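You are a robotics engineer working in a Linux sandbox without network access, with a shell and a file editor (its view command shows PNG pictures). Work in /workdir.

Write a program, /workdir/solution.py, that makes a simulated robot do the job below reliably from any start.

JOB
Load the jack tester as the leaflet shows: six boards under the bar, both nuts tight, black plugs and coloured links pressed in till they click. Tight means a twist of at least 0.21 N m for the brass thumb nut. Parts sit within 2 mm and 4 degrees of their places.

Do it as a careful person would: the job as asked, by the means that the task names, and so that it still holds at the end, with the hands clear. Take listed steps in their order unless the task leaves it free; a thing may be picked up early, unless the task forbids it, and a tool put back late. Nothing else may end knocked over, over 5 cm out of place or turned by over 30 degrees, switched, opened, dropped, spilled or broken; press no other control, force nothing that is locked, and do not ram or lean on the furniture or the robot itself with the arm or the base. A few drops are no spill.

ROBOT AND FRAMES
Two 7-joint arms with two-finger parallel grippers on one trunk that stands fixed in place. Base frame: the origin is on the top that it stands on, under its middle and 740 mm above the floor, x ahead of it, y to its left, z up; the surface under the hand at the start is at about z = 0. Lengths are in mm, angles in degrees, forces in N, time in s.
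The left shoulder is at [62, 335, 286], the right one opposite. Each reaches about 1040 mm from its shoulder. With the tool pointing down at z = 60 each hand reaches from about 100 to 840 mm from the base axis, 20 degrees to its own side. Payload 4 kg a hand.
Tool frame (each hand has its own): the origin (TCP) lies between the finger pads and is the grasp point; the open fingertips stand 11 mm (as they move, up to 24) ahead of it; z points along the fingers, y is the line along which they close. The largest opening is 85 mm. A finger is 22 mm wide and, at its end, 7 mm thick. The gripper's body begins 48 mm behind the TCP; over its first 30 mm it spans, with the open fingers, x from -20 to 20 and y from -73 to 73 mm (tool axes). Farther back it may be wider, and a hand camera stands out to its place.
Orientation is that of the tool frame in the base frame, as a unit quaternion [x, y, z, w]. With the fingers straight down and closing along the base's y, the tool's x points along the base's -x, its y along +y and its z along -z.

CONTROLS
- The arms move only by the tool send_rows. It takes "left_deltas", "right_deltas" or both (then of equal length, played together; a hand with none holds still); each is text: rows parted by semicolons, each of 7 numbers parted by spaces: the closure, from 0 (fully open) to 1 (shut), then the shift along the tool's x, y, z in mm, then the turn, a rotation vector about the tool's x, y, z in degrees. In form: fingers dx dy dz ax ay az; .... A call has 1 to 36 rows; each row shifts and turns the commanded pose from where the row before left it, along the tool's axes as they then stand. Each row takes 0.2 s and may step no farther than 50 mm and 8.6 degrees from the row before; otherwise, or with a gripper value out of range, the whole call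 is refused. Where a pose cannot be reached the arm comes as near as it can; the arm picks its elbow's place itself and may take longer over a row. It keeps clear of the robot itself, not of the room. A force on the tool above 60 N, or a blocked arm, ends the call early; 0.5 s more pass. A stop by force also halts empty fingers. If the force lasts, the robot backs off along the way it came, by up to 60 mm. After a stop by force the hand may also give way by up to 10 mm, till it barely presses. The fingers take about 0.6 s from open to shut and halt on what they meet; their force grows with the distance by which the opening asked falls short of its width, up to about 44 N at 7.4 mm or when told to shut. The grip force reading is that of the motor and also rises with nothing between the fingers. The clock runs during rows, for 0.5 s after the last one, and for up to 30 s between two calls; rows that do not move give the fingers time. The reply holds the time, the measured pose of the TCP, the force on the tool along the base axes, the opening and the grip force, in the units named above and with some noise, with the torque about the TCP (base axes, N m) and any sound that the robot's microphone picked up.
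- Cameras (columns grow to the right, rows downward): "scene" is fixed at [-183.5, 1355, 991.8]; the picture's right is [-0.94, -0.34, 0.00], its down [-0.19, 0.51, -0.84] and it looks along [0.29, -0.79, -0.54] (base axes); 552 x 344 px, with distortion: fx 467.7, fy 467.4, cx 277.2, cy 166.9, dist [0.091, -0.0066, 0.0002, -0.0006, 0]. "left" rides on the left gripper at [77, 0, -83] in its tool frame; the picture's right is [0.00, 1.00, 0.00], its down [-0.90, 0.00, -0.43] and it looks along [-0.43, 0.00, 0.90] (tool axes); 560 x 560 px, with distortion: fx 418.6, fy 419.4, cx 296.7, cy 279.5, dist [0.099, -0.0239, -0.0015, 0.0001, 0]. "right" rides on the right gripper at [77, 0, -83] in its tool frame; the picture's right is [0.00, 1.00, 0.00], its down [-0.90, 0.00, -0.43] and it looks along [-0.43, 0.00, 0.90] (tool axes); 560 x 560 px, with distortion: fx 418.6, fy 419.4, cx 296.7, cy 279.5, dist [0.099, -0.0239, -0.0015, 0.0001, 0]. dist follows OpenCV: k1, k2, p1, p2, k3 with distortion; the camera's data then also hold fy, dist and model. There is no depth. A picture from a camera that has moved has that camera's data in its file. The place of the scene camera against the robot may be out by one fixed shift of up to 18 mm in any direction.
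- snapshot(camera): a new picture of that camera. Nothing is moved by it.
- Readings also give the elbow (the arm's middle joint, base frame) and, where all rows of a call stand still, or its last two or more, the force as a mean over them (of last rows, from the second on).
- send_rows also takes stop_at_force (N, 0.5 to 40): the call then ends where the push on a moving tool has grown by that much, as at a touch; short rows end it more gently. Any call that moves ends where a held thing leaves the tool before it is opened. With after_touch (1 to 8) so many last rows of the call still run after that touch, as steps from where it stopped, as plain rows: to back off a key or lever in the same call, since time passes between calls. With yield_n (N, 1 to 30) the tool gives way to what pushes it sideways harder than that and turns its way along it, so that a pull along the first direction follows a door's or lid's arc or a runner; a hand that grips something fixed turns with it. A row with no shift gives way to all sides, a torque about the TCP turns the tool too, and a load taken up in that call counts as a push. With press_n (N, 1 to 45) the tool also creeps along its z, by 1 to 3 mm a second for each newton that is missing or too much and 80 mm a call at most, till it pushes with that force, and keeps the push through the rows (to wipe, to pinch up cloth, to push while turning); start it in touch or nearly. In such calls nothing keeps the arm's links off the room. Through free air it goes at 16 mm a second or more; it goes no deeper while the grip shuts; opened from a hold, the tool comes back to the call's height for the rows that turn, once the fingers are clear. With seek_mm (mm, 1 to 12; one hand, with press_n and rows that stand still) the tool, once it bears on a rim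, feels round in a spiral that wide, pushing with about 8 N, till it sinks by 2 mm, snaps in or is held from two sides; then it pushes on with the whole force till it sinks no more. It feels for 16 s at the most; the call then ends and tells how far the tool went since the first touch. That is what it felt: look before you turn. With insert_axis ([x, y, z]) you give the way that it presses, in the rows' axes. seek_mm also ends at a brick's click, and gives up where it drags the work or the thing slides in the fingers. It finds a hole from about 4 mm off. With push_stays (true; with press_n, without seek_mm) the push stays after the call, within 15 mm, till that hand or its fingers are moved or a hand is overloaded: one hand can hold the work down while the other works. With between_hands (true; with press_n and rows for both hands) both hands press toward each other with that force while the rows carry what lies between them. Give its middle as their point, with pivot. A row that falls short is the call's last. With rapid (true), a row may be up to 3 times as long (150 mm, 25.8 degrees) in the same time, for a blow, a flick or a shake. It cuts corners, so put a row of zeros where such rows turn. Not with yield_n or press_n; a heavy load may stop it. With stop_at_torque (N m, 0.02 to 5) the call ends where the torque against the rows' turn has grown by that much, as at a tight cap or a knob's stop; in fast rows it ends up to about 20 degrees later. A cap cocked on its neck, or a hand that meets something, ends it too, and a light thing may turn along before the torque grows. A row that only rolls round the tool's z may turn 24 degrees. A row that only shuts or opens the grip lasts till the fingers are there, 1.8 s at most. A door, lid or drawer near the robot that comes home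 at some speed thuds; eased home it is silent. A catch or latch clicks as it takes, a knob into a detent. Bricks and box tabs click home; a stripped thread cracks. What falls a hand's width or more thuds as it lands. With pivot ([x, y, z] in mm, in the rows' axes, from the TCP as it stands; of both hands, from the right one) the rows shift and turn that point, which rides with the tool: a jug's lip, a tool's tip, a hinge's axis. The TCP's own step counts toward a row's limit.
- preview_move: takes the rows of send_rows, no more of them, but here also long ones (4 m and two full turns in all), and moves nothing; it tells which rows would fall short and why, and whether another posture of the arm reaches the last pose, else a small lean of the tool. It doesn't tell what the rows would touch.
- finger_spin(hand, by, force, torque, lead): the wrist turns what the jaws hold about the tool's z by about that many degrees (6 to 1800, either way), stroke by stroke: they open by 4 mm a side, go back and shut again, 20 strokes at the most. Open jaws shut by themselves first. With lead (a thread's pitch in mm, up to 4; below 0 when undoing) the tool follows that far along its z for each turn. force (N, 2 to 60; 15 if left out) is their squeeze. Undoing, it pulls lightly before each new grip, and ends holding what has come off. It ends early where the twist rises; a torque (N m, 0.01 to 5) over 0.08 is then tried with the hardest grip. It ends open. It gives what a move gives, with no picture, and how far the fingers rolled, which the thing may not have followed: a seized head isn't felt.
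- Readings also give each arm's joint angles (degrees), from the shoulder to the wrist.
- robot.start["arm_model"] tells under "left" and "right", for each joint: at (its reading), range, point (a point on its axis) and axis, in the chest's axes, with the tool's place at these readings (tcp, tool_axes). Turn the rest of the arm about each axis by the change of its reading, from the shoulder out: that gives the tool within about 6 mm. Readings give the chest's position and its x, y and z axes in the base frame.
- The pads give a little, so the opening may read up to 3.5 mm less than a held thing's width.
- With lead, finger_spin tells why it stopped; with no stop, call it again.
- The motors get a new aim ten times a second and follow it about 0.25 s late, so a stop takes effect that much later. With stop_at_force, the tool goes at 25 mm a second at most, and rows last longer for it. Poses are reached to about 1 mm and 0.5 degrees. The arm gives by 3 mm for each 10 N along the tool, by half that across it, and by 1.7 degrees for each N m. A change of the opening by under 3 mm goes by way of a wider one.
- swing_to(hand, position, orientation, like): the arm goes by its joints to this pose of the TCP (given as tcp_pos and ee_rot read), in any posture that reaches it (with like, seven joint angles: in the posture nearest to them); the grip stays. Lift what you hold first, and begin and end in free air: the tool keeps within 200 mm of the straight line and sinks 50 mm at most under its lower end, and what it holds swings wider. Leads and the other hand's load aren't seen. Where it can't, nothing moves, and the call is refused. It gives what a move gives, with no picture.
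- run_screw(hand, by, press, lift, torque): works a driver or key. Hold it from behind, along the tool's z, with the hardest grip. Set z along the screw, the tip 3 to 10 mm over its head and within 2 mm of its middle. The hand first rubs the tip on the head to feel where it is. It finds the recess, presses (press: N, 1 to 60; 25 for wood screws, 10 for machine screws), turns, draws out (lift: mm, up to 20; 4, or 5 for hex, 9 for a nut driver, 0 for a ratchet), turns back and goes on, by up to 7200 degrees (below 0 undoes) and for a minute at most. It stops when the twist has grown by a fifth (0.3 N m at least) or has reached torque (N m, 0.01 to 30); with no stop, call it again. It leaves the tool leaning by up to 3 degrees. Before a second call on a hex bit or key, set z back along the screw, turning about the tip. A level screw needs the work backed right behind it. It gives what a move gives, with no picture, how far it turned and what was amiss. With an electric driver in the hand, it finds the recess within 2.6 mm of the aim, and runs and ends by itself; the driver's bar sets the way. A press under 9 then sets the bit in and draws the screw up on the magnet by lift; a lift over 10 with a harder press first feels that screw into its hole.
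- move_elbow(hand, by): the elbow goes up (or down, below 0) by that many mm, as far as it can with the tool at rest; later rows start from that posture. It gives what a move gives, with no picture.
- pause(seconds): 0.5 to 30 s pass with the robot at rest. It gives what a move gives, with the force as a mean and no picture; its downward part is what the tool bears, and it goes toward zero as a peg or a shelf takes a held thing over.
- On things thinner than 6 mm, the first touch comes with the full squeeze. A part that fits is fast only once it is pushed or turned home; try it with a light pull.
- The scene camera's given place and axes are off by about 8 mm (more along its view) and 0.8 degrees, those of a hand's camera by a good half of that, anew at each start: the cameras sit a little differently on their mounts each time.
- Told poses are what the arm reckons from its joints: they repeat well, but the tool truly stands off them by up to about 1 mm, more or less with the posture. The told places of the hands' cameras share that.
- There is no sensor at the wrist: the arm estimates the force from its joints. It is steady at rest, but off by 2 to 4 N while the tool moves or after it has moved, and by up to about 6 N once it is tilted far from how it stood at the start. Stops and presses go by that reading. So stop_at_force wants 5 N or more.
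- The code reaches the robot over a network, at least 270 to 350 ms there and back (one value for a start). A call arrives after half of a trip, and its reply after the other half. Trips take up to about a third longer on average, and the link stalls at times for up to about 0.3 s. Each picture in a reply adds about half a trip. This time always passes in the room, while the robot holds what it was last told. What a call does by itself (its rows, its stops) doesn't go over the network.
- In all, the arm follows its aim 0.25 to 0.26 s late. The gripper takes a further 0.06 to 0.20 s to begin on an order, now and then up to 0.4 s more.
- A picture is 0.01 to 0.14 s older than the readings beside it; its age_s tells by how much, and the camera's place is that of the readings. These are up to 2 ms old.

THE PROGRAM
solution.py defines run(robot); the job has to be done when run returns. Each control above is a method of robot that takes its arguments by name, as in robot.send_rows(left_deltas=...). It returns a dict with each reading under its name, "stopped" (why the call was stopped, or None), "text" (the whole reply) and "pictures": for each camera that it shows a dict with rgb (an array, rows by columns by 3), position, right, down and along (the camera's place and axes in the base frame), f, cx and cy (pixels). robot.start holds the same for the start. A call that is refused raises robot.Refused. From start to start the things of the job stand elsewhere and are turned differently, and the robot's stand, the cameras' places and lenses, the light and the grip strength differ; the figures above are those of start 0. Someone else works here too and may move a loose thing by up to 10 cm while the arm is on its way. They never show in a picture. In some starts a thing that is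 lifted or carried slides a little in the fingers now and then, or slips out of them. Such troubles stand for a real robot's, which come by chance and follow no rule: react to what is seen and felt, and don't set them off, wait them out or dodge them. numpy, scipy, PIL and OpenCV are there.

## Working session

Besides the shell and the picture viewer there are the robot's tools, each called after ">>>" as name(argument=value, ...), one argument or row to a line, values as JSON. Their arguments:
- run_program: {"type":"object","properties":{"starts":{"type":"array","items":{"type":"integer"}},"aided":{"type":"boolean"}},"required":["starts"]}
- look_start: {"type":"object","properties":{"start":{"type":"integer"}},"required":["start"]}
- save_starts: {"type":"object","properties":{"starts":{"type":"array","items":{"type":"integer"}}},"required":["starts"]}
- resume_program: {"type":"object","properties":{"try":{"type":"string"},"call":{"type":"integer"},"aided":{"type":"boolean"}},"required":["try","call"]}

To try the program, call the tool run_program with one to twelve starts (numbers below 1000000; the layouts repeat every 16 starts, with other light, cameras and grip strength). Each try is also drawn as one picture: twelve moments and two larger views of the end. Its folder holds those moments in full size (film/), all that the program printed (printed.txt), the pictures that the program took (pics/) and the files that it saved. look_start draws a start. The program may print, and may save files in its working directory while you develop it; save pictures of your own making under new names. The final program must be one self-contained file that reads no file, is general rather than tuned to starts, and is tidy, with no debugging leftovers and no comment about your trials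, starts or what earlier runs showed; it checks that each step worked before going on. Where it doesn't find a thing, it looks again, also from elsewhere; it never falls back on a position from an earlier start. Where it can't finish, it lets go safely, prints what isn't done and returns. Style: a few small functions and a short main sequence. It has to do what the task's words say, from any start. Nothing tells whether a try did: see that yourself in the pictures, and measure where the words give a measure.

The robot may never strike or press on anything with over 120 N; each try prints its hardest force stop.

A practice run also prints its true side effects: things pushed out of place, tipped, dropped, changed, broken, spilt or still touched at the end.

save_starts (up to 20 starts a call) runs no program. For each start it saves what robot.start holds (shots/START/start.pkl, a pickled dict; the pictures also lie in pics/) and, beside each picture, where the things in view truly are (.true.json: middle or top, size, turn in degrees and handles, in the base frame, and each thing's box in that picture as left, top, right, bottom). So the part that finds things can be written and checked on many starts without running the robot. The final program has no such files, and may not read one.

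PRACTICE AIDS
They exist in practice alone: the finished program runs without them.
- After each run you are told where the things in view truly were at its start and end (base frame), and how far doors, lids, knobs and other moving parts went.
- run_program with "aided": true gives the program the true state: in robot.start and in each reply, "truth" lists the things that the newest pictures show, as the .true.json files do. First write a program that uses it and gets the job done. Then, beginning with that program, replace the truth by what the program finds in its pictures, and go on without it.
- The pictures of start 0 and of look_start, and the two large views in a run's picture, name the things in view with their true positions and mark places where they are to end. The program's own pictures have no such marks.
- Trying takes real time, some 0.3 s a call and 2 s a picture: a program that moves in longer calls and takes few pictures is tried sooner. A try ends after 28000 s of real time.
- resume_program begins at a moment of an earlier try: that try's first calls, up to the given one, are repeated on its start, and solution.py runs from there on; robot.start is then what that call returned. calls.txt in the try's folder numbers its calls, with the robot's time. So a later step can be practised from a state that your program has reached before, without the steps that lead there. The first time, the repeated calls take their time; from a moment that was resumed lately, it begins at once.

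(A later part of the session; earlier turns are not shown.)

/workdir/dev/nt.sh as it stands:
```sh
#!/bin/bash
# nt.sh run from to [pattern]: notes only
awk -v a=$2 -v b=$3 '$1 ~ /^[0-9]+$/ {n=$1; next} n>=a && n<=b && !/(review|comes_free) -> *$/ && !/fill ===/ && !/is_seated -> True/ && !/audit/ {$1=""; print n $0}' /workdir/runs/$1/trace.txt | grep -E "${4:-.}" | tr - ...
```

```bash
cd /workdir && cat dev/src/65_look.py dev/src/70_plan.py
```

```text
# ---------------------------------------------------------------- finding things

def tester_in(view):
    """The tester's frame, roughly, if the picture shows its whole nest."""
    nest, (red, _, blue) = nest_shape(), np.moveaxis(np.log(view.rgb + np.float32(6)), -1, 0)
    for level in (0.5, 0.3, 0.15):
        for contour in cv2.findContours(np.uint8(red - blue > level), cv2.RETR_LIST, cv2.CHAIN_APPROX_SIMPLE)[0]:
            if cv2.contourArea(contour) < 2000:
                continue
            middle, size, yaw = cv2.minAreaRect(view.on_level(contour, DECK + 2)[:, :2].astype(np.float32))
            if abs(max(size) - 253) < 20 and abs(min(size) - 62) < 10:
                poses = combined(frame((*middle, 0), (yaw + 90 * (size[0] > size[1])) * Z), HALF_TURN,
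                                 frame(lattice((26, 26), (-16, 16), (0, 0), 8)))
                poses = [fit(nest, pose, [view], [], (20, 20, 0.01, 0.01, 0.01, 5), reach=5) for pose in poses]
                best = max(poses, key=lambda pose: agreement(nest, pose, view, [])[0])
                borne, length, _ = agreement(nest[-6:], fit(nest, best, [view], [], (9, 9, 20, 1, 1, 2)), view, [])
                if borne > 0.25 * length:
                    return best
    return None


def find_tester(cell):
    here = np.mean([arm.tool[1, 3] for arm in cell.arms])
    for slant, y in product((20, 40), (here, 0, 250, 500, -250, -500)):
        with suppress(Setback):
            tester = tester_in(cell.look(np.array([300, y, DECK]), 480, slant))
            if tester is not None:
                return tester
    raise Setback("the tester is not in sight")


def learn_camera(cell, arm, guess):
    """Calibrate one camera. Returns where it finds the tester, and its pictures."""
    target = carry(guess, np.array([(-10, 0, 45)]))[0]
    for slant in (30, 40, 20):
        views = []
        for _ in range(3):
            views.append(cell.look(target, 240, slant, [arm], views))
        for shift in (0 * Y, -9 * Y, 9 * Y, -7 * X, 7 * X):
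            arm.mount = CAMERA
            tester = calibrate(arm, views, moved(guess, shift))
            borne, length, _ = np.sum([agreement(nest_shape(), tester, view, []) for view in views], 0)
            if borne > 0.7 * length:
                return tester, views
    raise Setback(f"the {arm.side} camera could not be calibrated")


def learn_station(cell):
    """Find the tester, calibrate both cameras on it and map what stands round it. Returns the pictures."""
    cell.set_tester(find_tester(cell))
    views, found = [], []
    for arm in cell.arms:
        tester, own = learn_camera(cell, arm, found[0] if found else cell.tester)
        views += own
        found.append(tester)
    shift, turn = offset(np.eye(4), moved(found[0], *np.divide(offset(*found), 2)))
    cell.set_tester(frame(shift * (1, 1, 0), turn * Z))
    for arm, tester in zip(cell.arms, found):
        arm.correction = cell.tester @ inv(tester)
    cell.fit_leaflets(views)
    return views


def survey(cell, views):
    """Picture the whole work area and list the parts on it."""
    for x, y in ((130, -360), (-180, -360), (-180, -120), (110, -120), (110, 130), (-180, 130), (-160, 380), (110, 380)):
        with suppress(Setback):
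            views.append(cell.look(carry(cell.tester, np.array([(x, y, 45)]))[0], 380, 20))
    cell.fit_leaflets(views)
    cell.find_parts(views[::-1])


def look_round(cell, place, distance, extent, slant=30, kinds=None):
    """Look at a place from two sides and update what is known of the parts round it. Returns the pictures."""
    views = []
    for _ in range(2):
        views.append(cell.look(place, distance, slant, apart=views))
    cell.review(views, place, extent, kinds)
    return views


def hunting_grounds(cell, kind):
    """Places all over the bench, those near a kind's holder first, with a slant for each of three rounds."""
    holder = {BOARD: (0, 260, 0), BAR: (140, 0, 0)}.get(kind, (0, -260, 0))
    places = np.array(list(product((-270, -130, 0, 130, 250), range(-540, 541, 180), [45.0])))
    return product((30, 50, 10), carry(cell.tester, places[np.argsort(norm(places - holder, axis=1))]))


def hunt(cell, kind, grounds):
    """Search on from close by till a loose part of this kind is known, and a little longer if it was often tried in vain."""
    looks = 0
    while not cell.loose(kind) or (looks < 4 and min(map(cell.tries, cell.loose(kind))) >= 3):
        slant, place = next(grounds, (None, None))
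        looks += 1
        if slant:
            with suppress(Setback):
                look_round(cell, place, 260, 140, slant, [kind])
        elif not cell.loose(kind):
            raise Setback(f"no loose {kind.name} is in sight")


def inspect(cell, part):
    """The part as a close look finds it now; if it is not where it was, it is sought round there."""
    place, (distance, extent) = part.middle, (260, 190) if part.kind is BAR else (170, 90)
    place[2] = 10 + 100 * (1 - first_hits(place * (1, 1, 0) + 100 * Z, place[None] * (1, 1, 0), cell.supports(part)).min())
    part.score, part.evidence = 0, -np.inf
    try:
        views = look_round(cell, place, distance, extent)
    finally:
        cell.parts = [other for other in cell.parts if other is not part]
    for seat in cell.seats_under(part, (20, 80, 180)):
        cell.admit(cell.refined(part.kind, moved(seat.poses[0], np.outer((0, 5, 10), Z)), views, 3))
    near = [other for other in cell.loose(part.kind) if norm(other.middle - place) < 55 and set(views) & set(other.views)]
    if not near:
        look_round(cell, place, 300, 170, 20)
        raise Setback(f"no {part.kind.name} is where one was expected")
    return min(near, key=lambda other: norm(other.middle - place))


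def watch_load(cell, arm):
    """Pictures of a held part: by its own hand's camera and, if there is room, by the other hand's from the side."""
    part, views = arm.load.part, [cell.snap(arm)]
    points = carry(part.pose, part.kind.points[::1 + len(part.kind.points) // 150])
    distance, hand = 300 if part.kind is BAR else 220, arm.silhouette()

    def drawback(sights):
        unseen = np.array([hidden(part.middle - distance * sight, points, hand).mean() for sight in sights])
        return 8 * unseen + 5 * np.maximum(0, 0.6 - np.abs(sights @ arm.tool[:3, 1]))

    with suppress(NoWay):
        views.append(cell.look(part.middle, distance, 55, [cell.other(arm)], views, drawback))
    return [cell.anchored(view) for view in views]


def measure_load(cell, arm, views):
    """Find how the part now sits between the fingers: it may have slid or swung, or not have squared up."""
    grip, kind, cover = arm.load, arm.load.part.kind, cell.cover()
    play = 0.5 + norm(offset(np.eye(4), grip.askew)[1])
    pinch = frame((tip_reach(grip.hold.width) - 6) * Z)
    slips = list(pinch @ turned(Y, np.array([0, -7, 7, -15, 15, -28, 28])) @ inv(pinch))
    slips += list(frame([4 * X, -4 * X, 8 * X, -8 * X, 4 * Z])) + [inv(grip.askew)] * bool(play > 1)
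    poses = combined(arm.tool, slips, grip.in_hand)
    slack = 0.6, 0.3, 0.6, play, 2, play + 4 * (kind is BOARD)
    found = [judged(kind, fit(kind.shape, pose, views, cover, slack, arm.tool[:3, :3], 2.5), views, cover) for pose in poses]
    best = max(found, key=lambda part: part.score + 0.16 / len(views) * (part is found[0]))
    if best.score > 0.3:
        grip.in_hand = inv(arm.tool) @ best.pose
    return best
# ---------------------------------------------------------------- planning grips

HOVER = 70.0
MOST_LEAN = 66.0
ALL_TILTS = np.arange(-165, 181, 15)
SKEWS = list(product(range(-12, 13, 3), range(-24, 25, 12), range(-30, 31, 6)))  # shift, lean and twist of a grip


class Hold:
    """A pair of faces that a part can be gripped by.

    In each of the frames the fingers close along y and reach down to z = 0. The face is given by its
    ranges of x and z there; `share` is how much of it the pads cover in a good grip.
    """

    def __init__(self, frames, width, face, share, tilts, cost=0.0):
        tilts, face = np.array(tilts), lattice(face[0], (0, 0), face[1], 2)
        height = 11 * (np.abs(np.sin(np.radians(tilts))) + np.abs(np.cos(np.radians(tilts))))
        tools = frame(np.outer(height, Z)) @ turned(Y, 180 + tilts) @ frame((11 - tip_reach(width)) * Z)
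        self.tools = combined(frames, tools)
        self.faces = np.repeat(carry(frames, np.vstack([face - width / 2 * Y, face + width / 2 * Y])), len(tilts), 0)
        self.width, self.share, self.cost = width, share, cost

    def firmness(self, tools, faces):
        x, _, z = np.moveaxis(carry(inv(tools), faces), -1, 0)
        depth = np.minimum(11 - np.abs(x), tip_reach(self.width) - z)
        return np.minimum(1, np.mean(np.split(ramp(depth, 0.5, 3), 2, -1), -1).min(0) / self.share)


@lru_cache(maxsize=None)
def holds_of(kind):
    """Those that cost 5 or more are only good for laying the part down elsewhere."""
    sideways, endways = turned(Z, 90), turned(X, 90)
    if kind is BOARD:
        return [Hold(combined(frame((0, 8, 10.9)), ROLLS), 11, ((0, 0), (0, 7)), 0.65, [0, -15, 15, -30, 30]),
                Hold(combined(frame((0, 4, -9)), sideways, HALF_TURN), 30, ((-17, 17), (10, 10)), 0.4, ALL_TILTS, 5)]
    if kind is BAR:
        middle, ends = frame(np.outer((0, -20, 20, -40, 40), X)), frame(np.outer(np.outer((65, 90, 115, 130, 144), (-1, 1)), X))
        across = combined(turned(X, np.array([0, 180])), frame(-6 * Z), HALF_TURN)
        return [Hold(combined(middle, across), 26, ((-20, 20), (2, 10)), 0.3, [0, -15, 15, -30, 30]),
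                Hold(combined(ends, across), 26, ((-20, 20), (2, 10)), 0.3, [0, -30, 30], 5),
                Hold(combined(np.vstack([middle, ends]), HALF_TURN, endways, frame(-4 * Z), HALF_TURN), 8,
                     ((-20, 20), (0, 17)), 0.3, [0, -30, 30], 5)]
    if kind is NUT:
        return [Hold(combined(frame(-3 * Z), ROLLS), 28, ((0, 0), (1, 10)), 0.7, ALL_TILTS),
                Hold(combined(ROLLS, endways, frame(-6 * Z), HALF_TURN), 15, ((-6, 6), (0, 12)), 0.5, [0], 5)]
    if kind is PLUG:
        return [Hold(combined(frame(-5 * Z), ROLLS), 13, ((0, 0), (-2, 24)), 0.5, ALL_TILTS),
                Hold(combined(ROLLS, endways, frame(-5 * Z), HALF_TURN), 43, ((0, 0), (5, 5)), 1, [0], 6)]
    return [Hold(HALF_TURN, 13, ((-12, 12), (0, 19)), 0.4, ALL_TILTS),
            Hold(combined(sideways, HALF_TURN), 33, ((-2, 2), (0, 19)), 0.5, ALL_TILTS, 1),
            Hold(combined(HALF_TURN, endways, frame(-5 * Z), HALF_TURN), 39, ((-8, 8), (5, 5)), 1, [0], 6)]


@dataclass(eq=False)
class Grip:
    part: Part
    cost: float
    tool: np.ndarray
    in_hand: np.ndarray  # the part's pose in the tool frame once the fingers have squared it up
    askew: np.ndarray  # how it moves in the tool frame as they do
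    hold: Hold
    gap: float
    arm: Arm = None
    joints: np.ndarray = None  # the posture in which the hand hovers before it


def levelled(part):
    """The part's pose, a round one rolled about its own axis till its y axis is level."""
    roll = np.degrees(np.arctan2(part.pose[2, 1], part.pose[2, 0])) if part.kind.round else 0
    return part.pose @ turned(Z, roll)


def skew_cost(skew):
    return np.ceil(np.abs(skew) @ (2, 1, 1) / 12)


def free_grips(part, solids, skew=(0, 0, 0), spare=1.2):
    """The grips on a part that leave the hand some room to spare, each as deep as it can be."""
    pose, grips, (shift, lean, twist) = levelled(part), [], skew
    for hold, margin in product(holds_of(part.kind), (5, 2)):
        gap = hold.width + 2 * margin + abs(twist) / 2.5 + abs(lean) / 6
        pinch = frame((tip_reach(hold.width) - 5) * Z)
        askew = pinch @ frame(turn=(lean, 0, twist)) @ inv(pinch)
        tools, faces = pose @ hold.tools @ frame(shift * X) @ askew, carry(pose, hold.faces)
        closing = frame((tip_reach(hold.width) - tip_reach(gap)) * Z)
        fine = (tools[:, 2, 2] < -0.42) & (np.abs(tools[:, 2, 1]) < 0.8)
        tools, faces = tools[fine], faces[fine]
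        room = np.full(len(tools), -np.inf)
        for least_lift in (0, 0, 1.5, 2, 3, 3, 0):
            tight = (room < spare) & (hold.firmness(tools, faces) > 0.35)
            room[tight] = hand_clearance(tools[tight] @ closing, gap, solids, 4)
            tight &= room < spare
            ups = unit(Z - tools[tight, 2, 1, None] * tools[tight, :3, 1])
            tools[tight, :3, 3] += ups * np.maximum(spare + 0.1 - room[tight], least_lift)[:, None]
        firmness = hold.firmness(tools, faces)
        fine = (room >= spare) & (firmness > 0.35)
        tools, firmness = tools[fine], firmness[fine]
        way = np.array([hand_clearance(tools @ frame(-back * Z), gap, solids, 8) for back in (6, 15, 30, 50, HOVER)])
        cost = (hold.cost + skew_cost(skew) + 3 * (1 - firmness) + (5 - margin) / 4 + (8 - way.mean(0)) / 3
                + 5 * np.abs(tools[:, 2, 1]) + 2 * (1 + tools[:, 2, 2])
                + np.maximum(0, norm(tools[:, :2, 3] - pose[:2, 3], axis=1) - 15) / 30)
        grips += [Grip(part, cost[n], tools[n], askew @ inv(tools[n]) @ part.pose, askew, hold, gap)
                  for n in np.flatnonzero(way.min(0) >= spare)]
    return grips


def best_posture(arm, starts, ends, solids, like):
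    """For straight strokes: the cheapest posture at the start of each that leaves room to back off, and its cost."""
    joints, cost = arm.chain.stroke_strain(starts, ends)
    cost = cost + np.nan_to_num(norm(joints - like, axis=-1)) / 150
    possible = np.isfinite(cost)
    postures = arm.chain.inverse(np.array([starts, ends, ends @ frame(-HOVER * Z)]))[:, possible]
    postures = np.where(np.isnan(postures), postures[0], postures)
    room = clearance(arm.chain.balls(postures), solids, Chain.RADII, 30).min(0)
    cost[possible] += np.where(room < 8, np.inf, (30 - room) / 15)
    pick = np.arange(len(cost)), cost.argmin(1)
    return joints[pick], cost[pick]


def reachable(cell, grips, solids):
    """The grips that an arm can make, the cheapest first; those like one that was tried before cost more."""
    options, tools = [], np.array([grip.tool for grip in grips]).reshape(-1, 4, 4)
    for arm in cell.arms if grips else []:
        joints, cost = best_posture(arm, tools @ frame(-HOVER * Z), tools, solids, arm.joints)
        for tried_by, tried in cell.tried_grips:
            apart, alike = norm((tools - tried)[:, :3, 3], axis=1), np.abs(tools[:, :3, 1] @ tried[:3, 1]) > 0.97
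            cost += 3 * alike * (apart < 5) + (tried_by is arm) * (apart < 30)
        options += [replace(grip, cost=grip.cost + cost[n], arm=arm, joints=joints[n])
                    for n, grip in enumerate(grips) if np.isfinite(cost[n])]
    return sorted(options, key=lambda grip: grip.cost)


def placings(grip, poses, height, lean, solids):
    """The ways to lower a part, so gripped, into one of these poses: cost, pose and the posture above it."""
    tools, gap = poses @ inv(grip.in_hand), grip.hold.width + 8
    tools = tools[angle_between(tools[:, :3, 2], -Z) < lean]
    room = np.minimum(hand_clearance(tools, gap, solids, 8), hand_clearance(tools @ frame(-30 * Z), gap, solids, 8))
    tools, room = tools[room > 0.8], room[room > 0.8]
    if not len(tools):
        return []
    joints, cost = best_posture(grip.arm, moved(tools, (height + 20) * Z), tools, solids, grip.joints)
    cost += (8 - room) / 8 + 3 * (1 + tools[:, 2, 2]) - tools[:, 2, 0]
    return [(cost[n], tools[n] @ grip.in_hand, joints[n]) for n in np.argsort(cost) if np.isfinite(cost[n])]


def seatings(grip, seat, solids):
    return placings(grip, seat.poses, seat.height, seat.lean, solids) if grip.hold.cost < 5 else []


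def direct_grip(grips, seat, solids):
    """Which of these grips takes a part to its seat best, or None."""
    grips = [grip for grip in grips if grip.part.kind is seat.kind
             and angle_between((seat.poses @ inv(grip.in_hand))[:, :3, 2], -Z).min() < seat.lean]
    best, least = None, np.inf
    for n, grip in enumerate(grips[:80]):
        if grip.cost > least or (best and n > 25):
            break
        for cost, _, _ in seatings(grip, seat, solids)[:1]:
            if grip.cost + cost < least:
                best, least = grip, grip.cost + cost
    return best


def laying(grip):
    """The cost of laying a held part on the bench and going on from there, and its pose as it is let go."""
    kind, back, options = grip.part.kind, -grip.in_hand[2, :3], []
    balls, radii = hand_balls(grip.hold.width + 8)
    for up, tipping, cost in kind.lays + [(back, 0, 20)]:
        if kind.round and up[2] == 0:
            up = unit(back * (1, 1, 0) + 1e-6 * X)
        lean = angle_between(up, back)
        excess = max(0, lean - MOST_LEAN + 5)
        if excess <= tipping:
            pose = upright(turned(unit(np.cross(up, back)), excess)[:3, :3] @ up)
            tool, lowest = pose @ inv(grip.in_hand), carry(pose, kind.points)[:, 2].min()
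            fall = max(0, lowest + 1 - (carry(tool, balls)[:, 2] - radii).min())
            options.append((cost + lean / 40 + (excess + fall) / 10 + 3 * abs(tool[2, 1]), moved(pose, (fall - lowest) * Z)))
    return min(options, key=lambda option: option[0])


def plan_grip(cell, part, seat, skewness=0, spare=1.2):
    """The best grip on a part, askew only if it has to be, and whether it will do for seating the part."""
    solids, way, grips = cell.obstacles(part), cell.way_out(part), []
    for level in range(skewness + 1):
        fresh = [grip for skew in SKEWS if skew_cost(skew) == level for grip in free_grips(part, solids, skew, spare)
                 if not way.any() or min(abs(grip.tool[:3, 1] @ way), -grip.tool[2, 2]) > 0.98]
        grips = sorted(grips + reachable(cell, fresh, solids), key=lambda grip: grip.cost)
        if grips and grips[0].cost < 9 + level:
            break
    direct = direct_grip(grips, seat, solids)
    if direct and direct.cost < grips[0].cost + 6:
        return direct, True
    return min(grips, key=lambda grip: grip.cost + laying(grip)[0], default=None), False


def layings(cell, grip, seat):
    """Placings of a held part on the bare bench: first those from which it can go straight to its seat."""
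    part, second_best = grip.part, []
    solids, attitude = cell.obstacles(part), laying(grip)[1]
    spots = carry(cell.tester, np.array(list(product(range(-200, 261, 20), range(-560, 561, 20), [3.0]))))
    room = clearance(spots[:, None], [solid for solid in solids if solid is not BENCH], enough=60)
    worth = room / 10 - norm(spots - grip.arm.tool[:3, 3], axis=1) / 120 - 4 * ramp(spots[:, 0], 200, 80)
    worth -= 9 * (np.abs(norm((spots - grip.arm.chain.shoulder)[:, :2], axis=1) - 500) > 230)
    for _, tried in cell.tried_grips[-4:-1]:
        worth -= 3 * (norm(spots - tried[:3, 3], axis=1) < 60)
    for _ in range(16):
        spot = spots[worth.argmax()]
        worth[norm(spots - spot, axis=1) < 70] = -np.inf
        ways = placings(grip, combined(frame(spot * (1, 1, 0)), ROLLS[::2], attitude), 25, MOST_LEAN, solids)
        ways = [way for way in ways if clearance(carry(way[1], part.kind.points) + Z, solids) > 0]
        second_best += ways[:1]
        for way in ways:
            laid = Part(part.kind, cell.flattened(Part(part.kind, way[1]), 60, 20))
            if part.kind is not seat.kind or (
                    laid.pose is not None and direct_grip(reachable(cell, free_grips(laid, solids), solids), seat, solids)):
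                yield way
                break
    yield from second_best


def slide_length(part, way, walls):
    """How far a part that is close to a wall has to slide this way to get clear, or at least to offer a grip; else 0."""
    lengths = np.arange(0, 221, 5)
    poses = moved(part.pose, np.outer(lengths, way))
    room = clearance(carry(poses, part.kind.points), walls, enough=18)
    room = room[np.minimum.accumulate(room) >= min(room[0], 0) - 1]
    if room[0] > 9 or len(room) < 3:
        return 0
    if room.max() > room[0] + 8:
        return lengths[room.argmax()]
    now, then = (free_grips(replace(part, pose=pose), walls + [BENCH]) for pose in poses[[0, len(room) - 2]])
    return lengths[len(room) - 2] if then and not now else 0


def stroke_clearance(tools, stroke, walls):
    """The room that the shut fingers have along a level stroke from each of these frames, and above it."""
    room = np.full(len(tools), 4.0)
    for share, back in product(np.linspace(0, 1, int(norm(stroke) / 15) + 2), (0, 30, HOVER)):
        free = room > 0
        room[free] = np.minimum(room[free], hand_clearance(moved(tools[free], share * stroke) @ frame(-back * Z), 0, walls, 4))
    return room


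def shoves(cell, part):
    """Ways to slide a part along the bench out of a tight spot, the best first.

    Each is a cost, an arm, its posture above the start, the shut fingers' frame behind the part, and the stroke.
    """
    solids, points, options = cell.obstacles(part), carry(part.pose, part.kind.points), []
    walls = [solid for solid in solids if solid is not BENCH]
    leans = frame(np.outer((2.2, 6, 6, 6), Z), 20 * np.array([0 * X, X, -X, -Y]))
    tips = combined(frame(lattice((0, 3), (-9, 9), (0, 0), 3)), leans, ROLLS[::6], turned(Y, 180))
    for heading in moved(cell.tester, part.middle * (1, 1, 0) - cell.tester[:3, 3]) @ ROLLS:
        way = heading[:3, 0]
        length = slide_length(part, way, walls)
        if length and points[:, 2].min() < 3:
            tools = heading @ frame((((points - part.middle) @ way).min() - 17) * X) @ tips @ frame(-tip_reach(0) * Z)
            stroke = (length + 15) * way
            room = np.minimum(stroke_clearance(tools, stroke, walls), hand_clearance(tools, 0, part.solids()))
            cost = np.where(room > 1.2, length / 30 + np.abs(tips[:, 1, 3]) / 4 + tips[:, 2, 3] / 2 - room, np.inf)
            for arm in cell.arms if np.isfinite(cost).any() else []:
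                joints, strain = best_posture(arm, tools @ frame(-HOVER * Z), moved(tools, stroke), solids, arm.joints)
                total = cost + strain
                options += [(total[n], arm, joints[n], tools[n], stroke) for n in np.flatnonzero(np.isfinite(total))]
    return sorted(options, key=lambda option: option[0])
```

```bash
cd /workdir && cat dev/src/80_handle.py dev/src/90_job.py
```

```text
# ---------------------------------------------------------------- handling parts

TWISTS = 5 * [0.29] + [0.27, 0.25, 0.24, 0.23, 0.22]  # N m, asked for in turn: tight is 0.21, and a weak grip slips early


def back_off(arm):
    arm.glide(arm.tool @ frame(-HOVER * Z), step=15)
    arm.set_gap(OPEN)


def let_go(arm):
    arm.load = None
    arm.set_gap(min(arm.gap + 7, OPEN))
    back_off(arm)


def reach_down(cell, arm, joints, tool, gap):
    """Bring the fingers, this far open, from the posture above a frame down to it; returns whether they got there."""
    arm.set_gap(gap)
    cell.travel(arm, joints)
    arm.line_up(tool @ frame(-40 * Z))
    arm.shift(40 * tool[:3, 2], step=4, stop_at_force=8)
    return arm.is_at(tool, 3)


def shove(cell, part):
    """Slide a part out of a tight spot with the shut fingers; returns whether there was a way to try that."""
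    for _, arm, joints, tool, stroke in shoves(cell, part)[5 * cell.shoves_at(part)::3][:10]:
        with suppress(NoWay):
            arrived = reach_down(cell, arm, joints, tool, 0)
            cell.shoved.append(part.middle)
            if arrived:
                arm.shift(stroke, step=4, stop_at_force=10)
                arm.shift(-5 * unit(stroke))
                part.pose = moved(part.pose, offset(tool, arm.tool)[0])
            back_off(arm)
            return True
        arm.set_gap(OPEN)
    return False


def take_hold(cell, grip):
    """Close the fingers on a part, and check by the opening that they have it."""
    arm = grip.arm
    cell.tried_grips.append((arm, grip.tool))
    if reach_down(cell, arm, grip.joints, grip.tool, grip.gap):
        arm.set_gap(0)
        if abs(arm.gap - grip.hold.width) < 2 + (grip.gap - grip.hold.width) / 5:
            return
        arm.set_gap(grip.gap)
    back_off(arm)
    raise Setback(f"the fingers did not get the {grip.part.kind.name}")


def ease_along(arm, way):
    """Push a jammed plug gently sideways till it has reached a hole of the tray, then take the push off."""
    reached = [-np.inf] * 3
    for _ in range(16):
        arm.press(way, 22, 25)
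        reached.append(arm.tool[:3, 3] @ way)
        if reached[-1] - reached[-4] < 0.5:
            break
    arm.press(way, 1, 15)


def comes_free(arm, force):
    """Draw the held part up by 25 mm, pulling no harder than that; returns whether it came."""
    start = arm.tool[2, 3]
    stopped = arm.shift(25 * Z, step=3, settle=0, stop_at_force=force)["stopped"]
    return not stopped and arm.tool[2, 3] > start + 3


def pull_up(arm, height):
    """Lift the held part, or let go of it if it does not come."""
    name = arm.load.part.kind.name
    if not comes_free(arm, 25):
        let_go(arm)
        raise Setback(f"the {name} does not come free")
    arm.shift((height - 25) * Z, step=12)


def hover(cell, arm, ways):
    """Carry the held part over the first of these placings that the arm can get to; returns the pose there."""
    for _, pose, joints in islice(ways, 6):
        with suppress(NoWay):
            cell.travel(arm, joints)
            return pose
    raise NoWay(f"there is no way to put the {arm.load.part.kind.name} down")


def lay_down(cell, arm, seat):
    """Put the held part on the bare bench, turned so that it is easy to take from there."""
    part = arm.load.part
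    pose = hover(cell, arm, layings(cell, arm.load, seat))
    arm.glide(pose @ inv(arm.load.in_hand), step=4, stop_at_force=6)
    let_go(arm)
    part.pose = pose


def height_over(arm, goal):
    return arm.load.part.pose[2, 3] - goal[2, 3]


def lower(arm, goal):
    """Lower the held part till it bears on something; returns how far short of its goal that is."""
    arm.shift(-(height_over(arm, goal) + 2) * Z, step=1.5, settle=2, stop_at_force=6)
    return height_over(arm, goal)


def wiggle(arm):
    """Move the held part round in small circles while bearing down on it lightly."""
    angles, swing = np.arange(0, 720, 45), 20 / np.ptp(arm.load.part.kind.points[:, 0]) + 0.5
    shifts = 1.5 * turned(Z, angles)[:, :3, 0] - np.outer(1 + angles / 180, Z)
    arm.glide(*moved(arm.tool, shifts, np.outer(swing * np.sin(np.radians(1.5 * angles)), Z)), moved(arm.tool, -5 * Z), settle=2)


def set_in(arm, goal):
    """Let a board down into its pocket, or the bar over the studs and jacks."""
    height = np.inf
    while height - lower(arm, goal) > 2:
        height = height_over(arm, goal)
        if height > 0.6:
            wiggle(arm)
        if height_over(arm, goal) < 1.5:
            return True
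        arm.shift(6 * Z, step=3)
    return False


def click_in(arm, goal):
    """Press a plug into its socket till it snaps in, feeling for the hole if its pin meets the rim."""
    arm.sounds, entered = [], arm.load.part.kind.pins - 3
    if entered < lower(arm, goal) < 18:
        arm.press(-Z, 24, 2, seek_mm=3)
        entered = 4.5
    if "snap" not in arm.sounds and height_over(arm, goal) < entered:
        arm.press(-Z, 24, 12)
    return "snap" in arm.sounds


def start_thread(arm, goal):
    """Set the held nut on its stud and give it a first turn; returns whether it then withstands a light pull."""
    above = arm.tool
    for attempt in range(3):
        if not 4 < lower(arm, goal) < 13:
            break
        if attempt == 1:
            wiggle(arm)
        if attempt == 2:
            arm.press(-Z, 9, 2, seek_mm=4)
        axis = frame(arm.load.part.middle)
        arm.glide(axis @ turned(Z, -20) @ inv(axis) @ arm.tool)
        if not comes_free(arm, 9):
            return True
        arm.line_up(above)
    return False


def screw_on(arm, goal):
    started = start_thread(arm, goal)
    if started:
        tighten(arm, goal)
    return started


def tighten(arm, goal):
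    """Spin the nut that is between the fingers down its stud till the twist is high enough."""
    arm.load, place = None, goal[:3, 3] + (tip_reach(28) - 3) * Z
    arm.set_gap(42)
    for twist in TWISTS:
        arm.line_up(frame(place) @ upright(-arm.tool[:3, 2]) @ frame(-arm.tool[:3, 3]) @ arm.tool)
        verdict = arm.call("finger_spin", hand=arm.side, by=600, force=20, torque=twist, lead=THREAD_PITCH)["stopped"] or ""
        arm.fingers = closure(arm.gap)
        if "torque asked" in verdict or any(float(felt) >= 0.24 for felt in re.findall(r"([\d.]+) N m", verdict)):
            return
        if arm.gap < 20:
            break
    raise Setback("the nut did not come tight")


def put_in(cell, arm, seat):
    """Carry the held part to its seat and make it fast there."""
    grip, solids = arm.load, cell.obstacles(arm.load.part)
    fasten = {BOARD: set_in, BAR: set_in, NUT: screw_on}.get(seat.kind, click_in)
    for _ in range(3):
        goal = hover(cell, arm, seatings(replace(grip, joints=arm.joints), seat, solids))
        planned = goal @ inv(grip.in_hand)
        measure_load(cell, arm, watch_load(cell, arm))
        if norm(offset(planned, goal @ inv(grip.in_hand))) > 8:
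            continue
        if seat.kind is NUT:
            cell.park(cell.other(arm))
        arm.line_up(moved(goal, seat.height * Z) @ inv(grip.in_hand))
        if fasten(arm, goal):
            grip.part.pose = goal
            return let_go(arm)
        pull_up(arm, seat.height + 15)
    raise Setback(f"the {seat.kind.name} did not go in")


def is_seated(cell, seat, part, views):
    """Whether the pictures show a part in its seat."""
    cover, views = cell.cover(part), [cell.anchored(view) for view in views]
    found = judged(part.kind, fit(part.kind.shape, part.pose, views, cover, (2, 2, 2, 3, 3, 5)), views, cover)
    return found.score > 0.4 and (seat.misfit(found.pose) < (1.5, 1.9, 4)).all()


def confirm(cell, seat, part, views):
    """Check that a part is in its seat, from other sides too if these pictures leave doubt."""
    seat.part, part.seated, closer = None, False, []
    for slant in (35, 50, None):
        if is_seated(cell, seat, part, closer[-2:] or views):
            seat.part, part.seated = part, True
            return
        for _ in range(2 if slant else 0):
            closer.append(cell.look(part.middle + 10 * Z, 280 if part.kind is BAR else 190, slant, apart=closer))
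    raise Setback(f"the {seat.kind.name} is not seen in its place")
# ---------------------------------------------------------------- the job

def choose(cell, seat):
    """The loose part that is easiest to take to a seat. One that lies on the tester is in the way and goes first."""
    def effort(part):
        grip, direct = plan_grip(cell, part, seat)
        doubt = 30 * max(0, 0.7 - part.score) + 4 * cell.tries(part)
        return (grip.cost if grip else 20) + 8 * (not direct) + doubt - 15 * cell.is_over(CASE, part.middle)

    parts = cell.loose(seat.kind)
    return min(parts, key=effort) if len(parts) > 1 else parts[0]


def grasp(cell, part, seat, spare):
    """Close a hand on a part in the best grip that an arm can get to, if any; returns what plan_grip does."""
    for _ in range(10):
        grip, direct = plan_grip(cell, part, seat, 4, spare)
        with suppress(NoWay):
            if grip:
                take_hold(cell, grip)
            return grip, direct
    return None, False


def take(cell, part, seat):
    """Pick a part up, or else a neighbour that is in the way. Returns what plan_grip does."""
    neighbours = [other for other in cell.loose() if other is not part and norm(other.middle - part.middle) < 70]
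    for taken, spare in product([part] + neighbours, (1.2, 0.2)):
        grip, direct = grasp(cell, taken, seat, spare)
        if grip:
            way = cell.way_out(taken)
            if way.any():
                ease_along(grip.arm, way)
            grip.arm.load = grip
            pull_up(grip.arm, 55)
            return grip, direct
    cell.tried_grips.append((None, part.pose))
    raise Setback(f"there is no room to grip the {part.kind.name}")


def retighten(cell, nut, seat):
    """Take hold of a nut that is already on its stud, and turn it till it is tight."""
    nut.pose = seat.poses[0]
    grip, direct = plan_grip(cell, nut, seat)
    if not direct:
        raise Setback("there is no room to turn the nut")
    take_hold(cell, grip)
    cell.park(cell.other(grip.arm))
    tighten(grip.arm, nut.pose)
    let_go(grip.arm)


def fill(cell, seat):
    """Bring a part to a seat, by way of the bench where it needs another grip."""
    part = choose(cell, seat)
    for _ in range(5):
        part = inspect(cell, part)
        for under in cell.seats_under(part, (3, 12, 8) if part.kind is NUT else (1.2, 1.2, 2.5)):
            if part.kind is NUT:
                retighten(cell, part, under)
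            return confirm(cell, under, part, cell.snap_both())
        if cell.tries(part) > 2 * cell.shoves_at(part) and shove(cell, part):
            continue
        grip, direct = take(cell, part, seat)
        if direct:
            put_in(cell, grip.arm, seat)
            return confirm(cell, seat, grip.part, cell.snap_both())
        lay_down(cell, grip.arm, seat)


def empty_hands(cell, seat):
    """Put down whatever is held, and open the fingers."""
    for arm in cell.arms:
        with suppress(Setback):
            if arm.load:
                lay_down(cell, arm, seat)
        with suppress(Setback):
            if arm.load:
                arm.shift(-arm.tool[2, 3] * Z, step=5, stop_at_force=6)
        if arm.fingers:
            let_go(arm)


def audit(cell, seats):
    """Look the tester over, and check that these parts are still in their seats."""
    views = []
    for y in (-70, 70, 0):
        views.append(cell.look(carry(cell.tester, np.array([(0, y, 55)]))[0], 300, 35, apart=views))
    for seat in seats:
        confirm(cell, seat, seat.part, views)


def do_step(cell, seats):
    """Fill the seats of one step of the leaflet, trying again after setbacks."""
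    hunts = {seat.kind: hunting_grounds(cell, seat.kind) for seat in seats}
    for _ in range(4 * len(seats) + 12):
        empty = [seat for seat in seats if not seat.part]
        if empty:
            hunt(cell, empty[0].kind, hunts[empty[0].kind])
        try:
            if not empty:
                return audit(cell, seats)
            fill(cell, empty[0])
        except Setback as setback:
            print(f"Trying again: {setback}.")
            empty_hands(cell, (empty or seats)[0])
    raise Setback("there were too many setbacks")


def run(robot):
    cell = Cell(robot)
    try:
        survey(cell, learn_station(cell))
        for seats in cell.steps:
            do_step(cell, seats)
        print("The tester is loaded.")
    except Setback as setback:
        missing = [seat.kind.name for seats in cell.steps for seat in seats if not seat.part]
        print(f"Not done, because {setback}:", ", ".join(missing) if cell.steps else "everything")
    for arm in cell.arms:
        with suppress(Setback):
            cell.park(arm)
```

```bash
cd /workdir/dev && cat x_drop.py; cat data.py; ./nt.sh 040_start217 150 420 . 170 | head -70
```

```text
_put_in, _swing, _watch = put_in, Arm.swing, watch_load
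_D = {'pending': False, 'done': set(), 'rng': None}
def _drop(arm):
    _D['pending'] = False
    note('INJECT', arm.load.part.kind.name, arm.load.part.middle)
    arm.set_gap(min(arm.gap + 14, OPEN)); arm.play(arm.still(2)); arm.set_gap(0)
def put_in(cell, arm, seat):
    if _D['rng'] is None:
        _D['rng'] = np.random.default_rng(int(abs(cell.tester[0, 3]) * 1e6))
    if id(seat) not in _D['done']:
        _D['done'].add(id(seat))
        _D['pending'] = _D['rng'].random() < {BOARD: 0.25, BAR: 0.6, NUT: 0.6, PLUG: 0.35}.get(seat.kind, 0.5)
    return _put_in(cell, arm, seat)
def _sw(arm, start, goal):
    if arm.load and _D['pending'] and _D['rng'].random() < 0.75:
        _D['pending'] = False
        _swing(arm, start, start + (goal - start) * min(1, _D['rng'].uniform(0.3, 1.1)))
        _drop(arm)
        start = arm.joints
    return _swing(arm, start, goal)
Arm.swing = _sw
def watch_load(cell, arm):
    if _D['pending']:
        _drop(arm)
    return _watch(cell, arm)
import pickle,glob,time,sys
from core import *
import core
np.set_printoptions(precision=2,suppress=True,linewidth=200)
OFF={2:(0,100),15:(0,100),4:(0,-100),8:(0,-100),9:(0,-100),11:(0,300),13:(0,400),14:(0,500),12:(-50,-150)}
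class Fake:
    Refused=RuntimeError
    def __init__(s,start): s.start=start
def tester0(s): return frame(np.r_[np.add((315,-5),OFF.get(s%16,(0,0))),0])
def load(s):
    f=sorted(glob.glob(f'/workdir/runs/*_start{s}/log.pkl'))[-1]
    d=pickle.load(open(f,'rb')); cell=Cell(Fake(d['start'])); cell.views=[]; arms={a.side:a for a in cell.arms}
    for l in d['log']:
        a=arms[l['side']]; o=cell.other(a)
        v=View(l['picture'],l['tool'],a,l['gap'],o.solids(l['other'])); v.tag=l['tag']; v.truth=l['truth']; cell.views.append(v)
    return cell
STARTS=[0,2,3,7,9,10,11,12,13,14,15]
def draw(view,items,k=2,crop=None,text=None,out=None):
    """items: (solids,pose,bgr)"""
    im=cv2.resize(view.rgb[:,:,::-1],None,fx=k,fy=k,interpolation=cv2.INTER_CUBIC)
    for solids,pose,col in items:
        p,n,c=outline(solids,carry(inv(pose),view.eye[None])[0],2.5/view.scale(pose[:3,3])*2/k*1.5)
        for u in (view.project(carry(pose,p))+.5)*k-.5:
            if abs(u).max()<1e4: cv2.circle(im,(int(u[0]*16),int(u[1]*16)),8,col,-1,cv2.LINE_AA,4)
    if crop is not None:
        c,r=crop; u=(view.project(np.array([c],float))[0]+.5)*k; r=int(r*view.scale(np.array(c))*k)
        im=cv2.getRectSubPix(im,(2*r,2*r),tuple(map(float,u.round()+.5)))
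    if out: im=cv2.resize(im,(out,out),interpolation=cv2.INTER_AREA)
    if text: cv2.putText(im,text,(3,12),0,0.42,(0,255,255),1,cv2.LINE_AA)
    return im
def show(ims,cols,name='a'):
    h=max(i.shape[0] for i in ims); w=max(i.shape[1] for i in ims)
    ims=[cv2.copyMakeBorder(i,0,h-i.shape[0],0,w-i.shape[1],0) for i in ims]
    while len(ims)%cols: ims.append(ims[0]*0)
    cv2.imwrite(f'/workdir/view/{name}.jpg',np.vstack([np.hstack(ims[i:i+cols]) for i in range(0,len(ims),cols)]),[1,93])
def vec(T): return np.concatenate(offset(np.eye(4),T))

def loadcal(s):
    cell=load(s); T=cell.tester=tester0(s)
    try: CAL=pickle.load(open('/workdir/dev/cal2.pkl','rb'))
    except FileNotFoundError: CAL={}
    for a in cell.arms:
        if (s,a.side) not in CAL:
            c=T@inv(calibrate(a,[v for v in cell.views if v.tag=='cal' and v.arm is a],T)); CAL[s,a.side]=a.mount,c,a.gains
            pickle.dump(CAL,open('/workdir/dev/cal2.pkl','wb'))
        a.mount,a.correction,a.gains=CAL[s,a.side]
    cell.fixtures=placed(fixture_shapes(),T); cell.standing+=placed(neighbour_shapes(),T)
    return cell
NAMES={'jack board':'board','clamp bar':'bar','brass thumb nut':'nut','black test plug':'plug','red link plug':'red link','yellow link plug':'yellow link','blue link plug':'blue link'}
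def truths(views):
    seen=[]
    for v in views:
        for t in v.truth or []:
            if t['name'] in NAMES and not any(norm(np.subtract(t['centre'],s['centre']))<5 for s in seen): seen.append(t)
    return seen
def centre(p): return carry(p.pose,np.array([[0,0,9.5 if p.kind.name=='board' else 0]]))[0]
def match(p,T):
    c=[t for t in T if NAMES[t['name']]==p.kind.name]
    if not c: return None,99
    t=min(c,key=lambda t:norm(centre(p)-t['centre'])); return t,norm(centre(p)-t['centre'])
def tilt(p): return angle_between(p.pose[:3,2],Z)
def calls(run):
    f=open(f'/workdir/runs/{run}/calls.pkl','rb'); start=pickle.load(f); out=[]
    while True:
        try: out.append(pickle.load(f))
        except (EOFError,pickle.UnpicklingError): return start,out
def told(r,side): return frame(r[side+'_tcp_pos'],Rotation.from_quat(r[side+'_ee_rot']).as_rotvec(degrees=True))
import harness,os,re
def state(run,n,name):
    """latest state of that name at or before call n"""
    fs=glob.glob(f'/workdir/runs/{run}/states/*_{name}.pkl'); num=lambda f:int(os.path.basename(f).split('_')[0])
    return harness.load(max((f for f in fs if num(f)<=n),key=num),vars(core))
def states(batch,name):
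    for f in sorted(glob.glob(f'/workdir/runs/{batch}*/states/*_{name}.pkl'),key=lambda f:[int(x) for x in re.findall(r'\d+',f)]):
        b,s,n=re.findall(r'\d+',f)[:3]
        if os.path.basename(f)==f'{n}_{name}.pkl': yield f'{s}:{n}',harness.load(f,vars(core))
def raw(run,n,size=None):
    while not os.path.exists(f'/workdir/runs/{run}/raw/{n}.npy'): n-=1
    im=np.load(f'/workdir/runs/{run}/raw/{n}.npy')[:,:,::-1].copy()
    if size: im=cv2.resize(im,(size,size),interpolation=cv2.INTER_AREA)
    cv2.putText(im,f'{run[9:]}:{n}',(3,14),0,0.5,(0,255,255),1); return im
import json
def shots(run,count=99):
    """a fresh cell and the first views of a run"""
    start,cs=calls(run); cell=Cell(Fake(start)); arms={a.side:a for a in cell.arms}; out=[]
    metas=[f for f in sorted(glob.glob(f'/workdir/runs/{run}/pics/*.json'),key=lambda f:int(os.path.basename(f).split('_')[0])) if not os.path.basename(f).startswith('000') and 'true' not in f]; n=0
    for name,k,r in cs:
        if isinstance(r,str): continue
        n+=1
        if name!='snapshot': cell.arms[0].readings.update(r); continue
        if len(out)>=min(count,len(metas)): break
        p=json.load(open(metas[len(out)])); p['rgb']=np.load(f'/workdir/runs/{run}/raw/{n}.npy'); a=arms[k['camera']]
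        v=View(p,a.told,a,a.gap,cell.other(a).silhouette()); v.n=n; v.truth=r.get("truth"); v.meta=p; v.last=a.told; out.append(v)
    return cell,out
def recal(cell,views):
    for a in cell.arms:
        vs=sorted([v for v in views if v.arm is a],key=lambda v:v.n)[:3]; a.correction=np.eye(4); a.mount=CAMERA
        a.correction=cell.tester@inv(calibrate(a,vs,cell.tester))
def dry(cell):
    """make the arms move without a robot"""
    def put(a,q):
        T=a.chain.forward(q)[0]; a.readings.update({a.side+'_joint angles':q,a.side+'_tcp_pos':T[:3,3],a.side+'_ee_rot':Rotation.from_matrix(T[:3,:3]).as_quat()})
    def swing(a,s,q): put(a,q); print('   swing',a.side,q.round().astype(int),a.told[:3,3].round())
    Arm.swing=swing; Arm.set_gap=lambda a,g:a.readings.update({a.side+'_finger_gap':g})
    class V:
        def __init__(s,a): s.eye=(a.tool@a.mount)[:3,3]
    Cell.snap=lambda c,a:V(a)
    return put
_hl=harness.load
def _load(f,G,robot=None):
    o=_hl(f,G,robot); c=o[0]
    if isinstance(c,Cell) and c.tester is not None:
        c.fixtures=placed(fixture_shapes(),c.tester)
        if not hasattr(c,'steps'):
            c.steps=leaflet_steps(c.tester)
            for p in c.parts:
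                if p.seated: c.seats_under(p,(5,5,20))[0].part=p
        c.__dict__.setdefault('shoved',[]); c.__dict__.setdefault('looks',[])
        for a in c.arms: a.__dict__.setdefault('trail',[])
    return o
harness.load=_load
import json
def from_pics(run,upto=10**6):
    """cell and views (with .n = call number) rebuilt from a clean run's pictures"""
    start=pickle.load(open('/workdir/shots/0/start.pkl','rb')); cell=Cell(Fake(start)); arms={a.side:a for a in cell.arms}
    snaps=[int(l.split()[0]) for l in open(f'/workdir/runs/{run}/calls.txt') if 'snapshot' in l]
    fs=[f for f in sorted(glob.glob(f'/workdir/runs/{run}/pics/*.json'),key=lambda f:int(os.path.basename(f).split('_')[0])) if 'true' not in f][3:]
    views=[]
    for f,n in zip(fs,snaps):
        if n>upto: break
        p=json.load(open(f)); p['rgb']=cv2.imread(f[:-5]+'.png')[:,:,::-1].copy()
        R=np.array([p['right'],p['down'],p['along']]).T@CAMERA[:3,:3].T
        v=View(p,frame(np.array(p['position'])-R@CAMERA[:3,3]),arms[f[:-5].split('_')[-1]],85,[]); v.n=n; views.append(v)
    return cell,views
def rebuilt(run,seated=2):
    """calibrated cell of a clean run with the first steps seated"""
    cell,views=from_pics(run); T=tester0(int(run[9:])); cell.set_tester(T)
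    for a in cell.arms:
        vs=[v for v in views[1:8] if v.arm is a][:3]; a.correction=T@inv(calibrate(a,vs,T))
    for seats in cell.steps[:seated]:
        for s in seats: s.part=Part(s.kind,s.poses[0],seated=True); cell.parts.append(s.part)
    return cell,{v.n:v for v in views}
150 take board[-150,15,1]t1s0.86
150 take_hold left w11 gap21 cost0.4 tilt1 skew[0. 0.] at[157. -92.1 36.3]
158 INJECT board [171.2 -90. 81.1]
161 PRINT Trying again: the board slipped out of the fingers.
169 review -> -board[-149,14,79]t1s0.00 +board[-152,14,0]t0s0.83
169 shove board[-152,14,0]t0s0.83
169 shove -> False board[-152,14,0]t0s0.83
169 take board[-152,14,0]t0s0.83
169 take_hold left w11 gap21 cost1.3 tilt0 skew[0. 0.] at[155.4 -92.1 35.1]
182 measure_load -> board lean0 nv2 s0.49 [ 0. 0.1 -0.2 0. 0.5 1.1]
187 lower -> [ 0.1 0. -0.1 -0.1 0.1 -0.3]
187 set_in -> True [ 0.1 0. -0.1 -0.1 0.1 -0.3]
198 take board[-125,398,0]t0s0.79
198 take_hold right w11 gap21 cost1.2 tilt0 skew[0. 0.] at[197.5 297.1 35. ]
216 measure_load -> board lean0 nv2 s0.60 [ 0.2 -0.1 -0.2 -0. -0.3 1.6]
218 lower -> [-0.2 -0. 2. -0. 0. 0.3]
219 set_in -> True [ 0.4 -0.1 0.3 0.1 -0.1 0. ]
231 take board[-216,142,1]t1s0.89
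231 take_hold right w11 gap21 cost0.9 tilt1 skew[0. 0.] at[93.1 41.7 36.2]
248 measure_load -> board lean0 nv2 s0.51 [ 0.5 0.1 0.3 -0.1 -0. 1.2]
254 lower -> [-0. -0.3 0.3 0.1 0.2 0.2]
254 set_in -> True [-0. -0.3 0.3 0.1 0.2 0.2]
265 take board[7,240,20]t122s0.62
265 PRINT Trying again: there is no room to grip the board.
270 shove board[8,240,21]t122s0.81
270 shove -> False board[8,240,21]t122s0.81
270 take board[8,240,21]t122s0.81
270 PRINT Trying again: there is no room to grip the board.
278 shove board[8,240,20]t125s0.86
278 shove -> False board[8,240,20]t125s0.86
278 take board[8,240,20]t125s0.86
278 PRINT Trying again: there is no room to grip the board.
298 shove board[8,240,20]t122s0.66
298 shove -> False board[8,240,20]t122s0.66
298 take board[8,240,20]t122s0.66
298 PRINT Trying again: there is no room to grip the board.
310 review -> -nut[-120,-38,8]t0s0.78
320 shove board[8,240,21]t124s0.77
320 shove -> False board[8,240,21]t124s0.77
320 take board[8,240,21]t124s0.77
320 PRINT Trying again: there is no room to grip the board.
345 shove board[8,240,20]t122s0.65
345 shove -> False board[8,240,20]t122s0.65
345 take board[8,240,20]t122s0.65
345 PRINT Trying again: there is no room to grip the board.
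367 shove board[8,240,21]t125s0.86
367 shove -> False board[8,240,21]t125s0.86
367 take board[8,240,21]t125s0.86
367 PRINT Trying again: there is no room to grip the board.
399 shove board[8,239,21]t122s0.67
399 shove -> False board[8,239,21]t122s0.67
399 take board[8,239,21]t122s0.67
399 PRINT Trying again: there is no room to grip the board.
```

```bash
cd /workdir/dev && S=300 python3 crop.py 040_start217 316 131 15 50 200 600 12
```

```text
303 303
32
```

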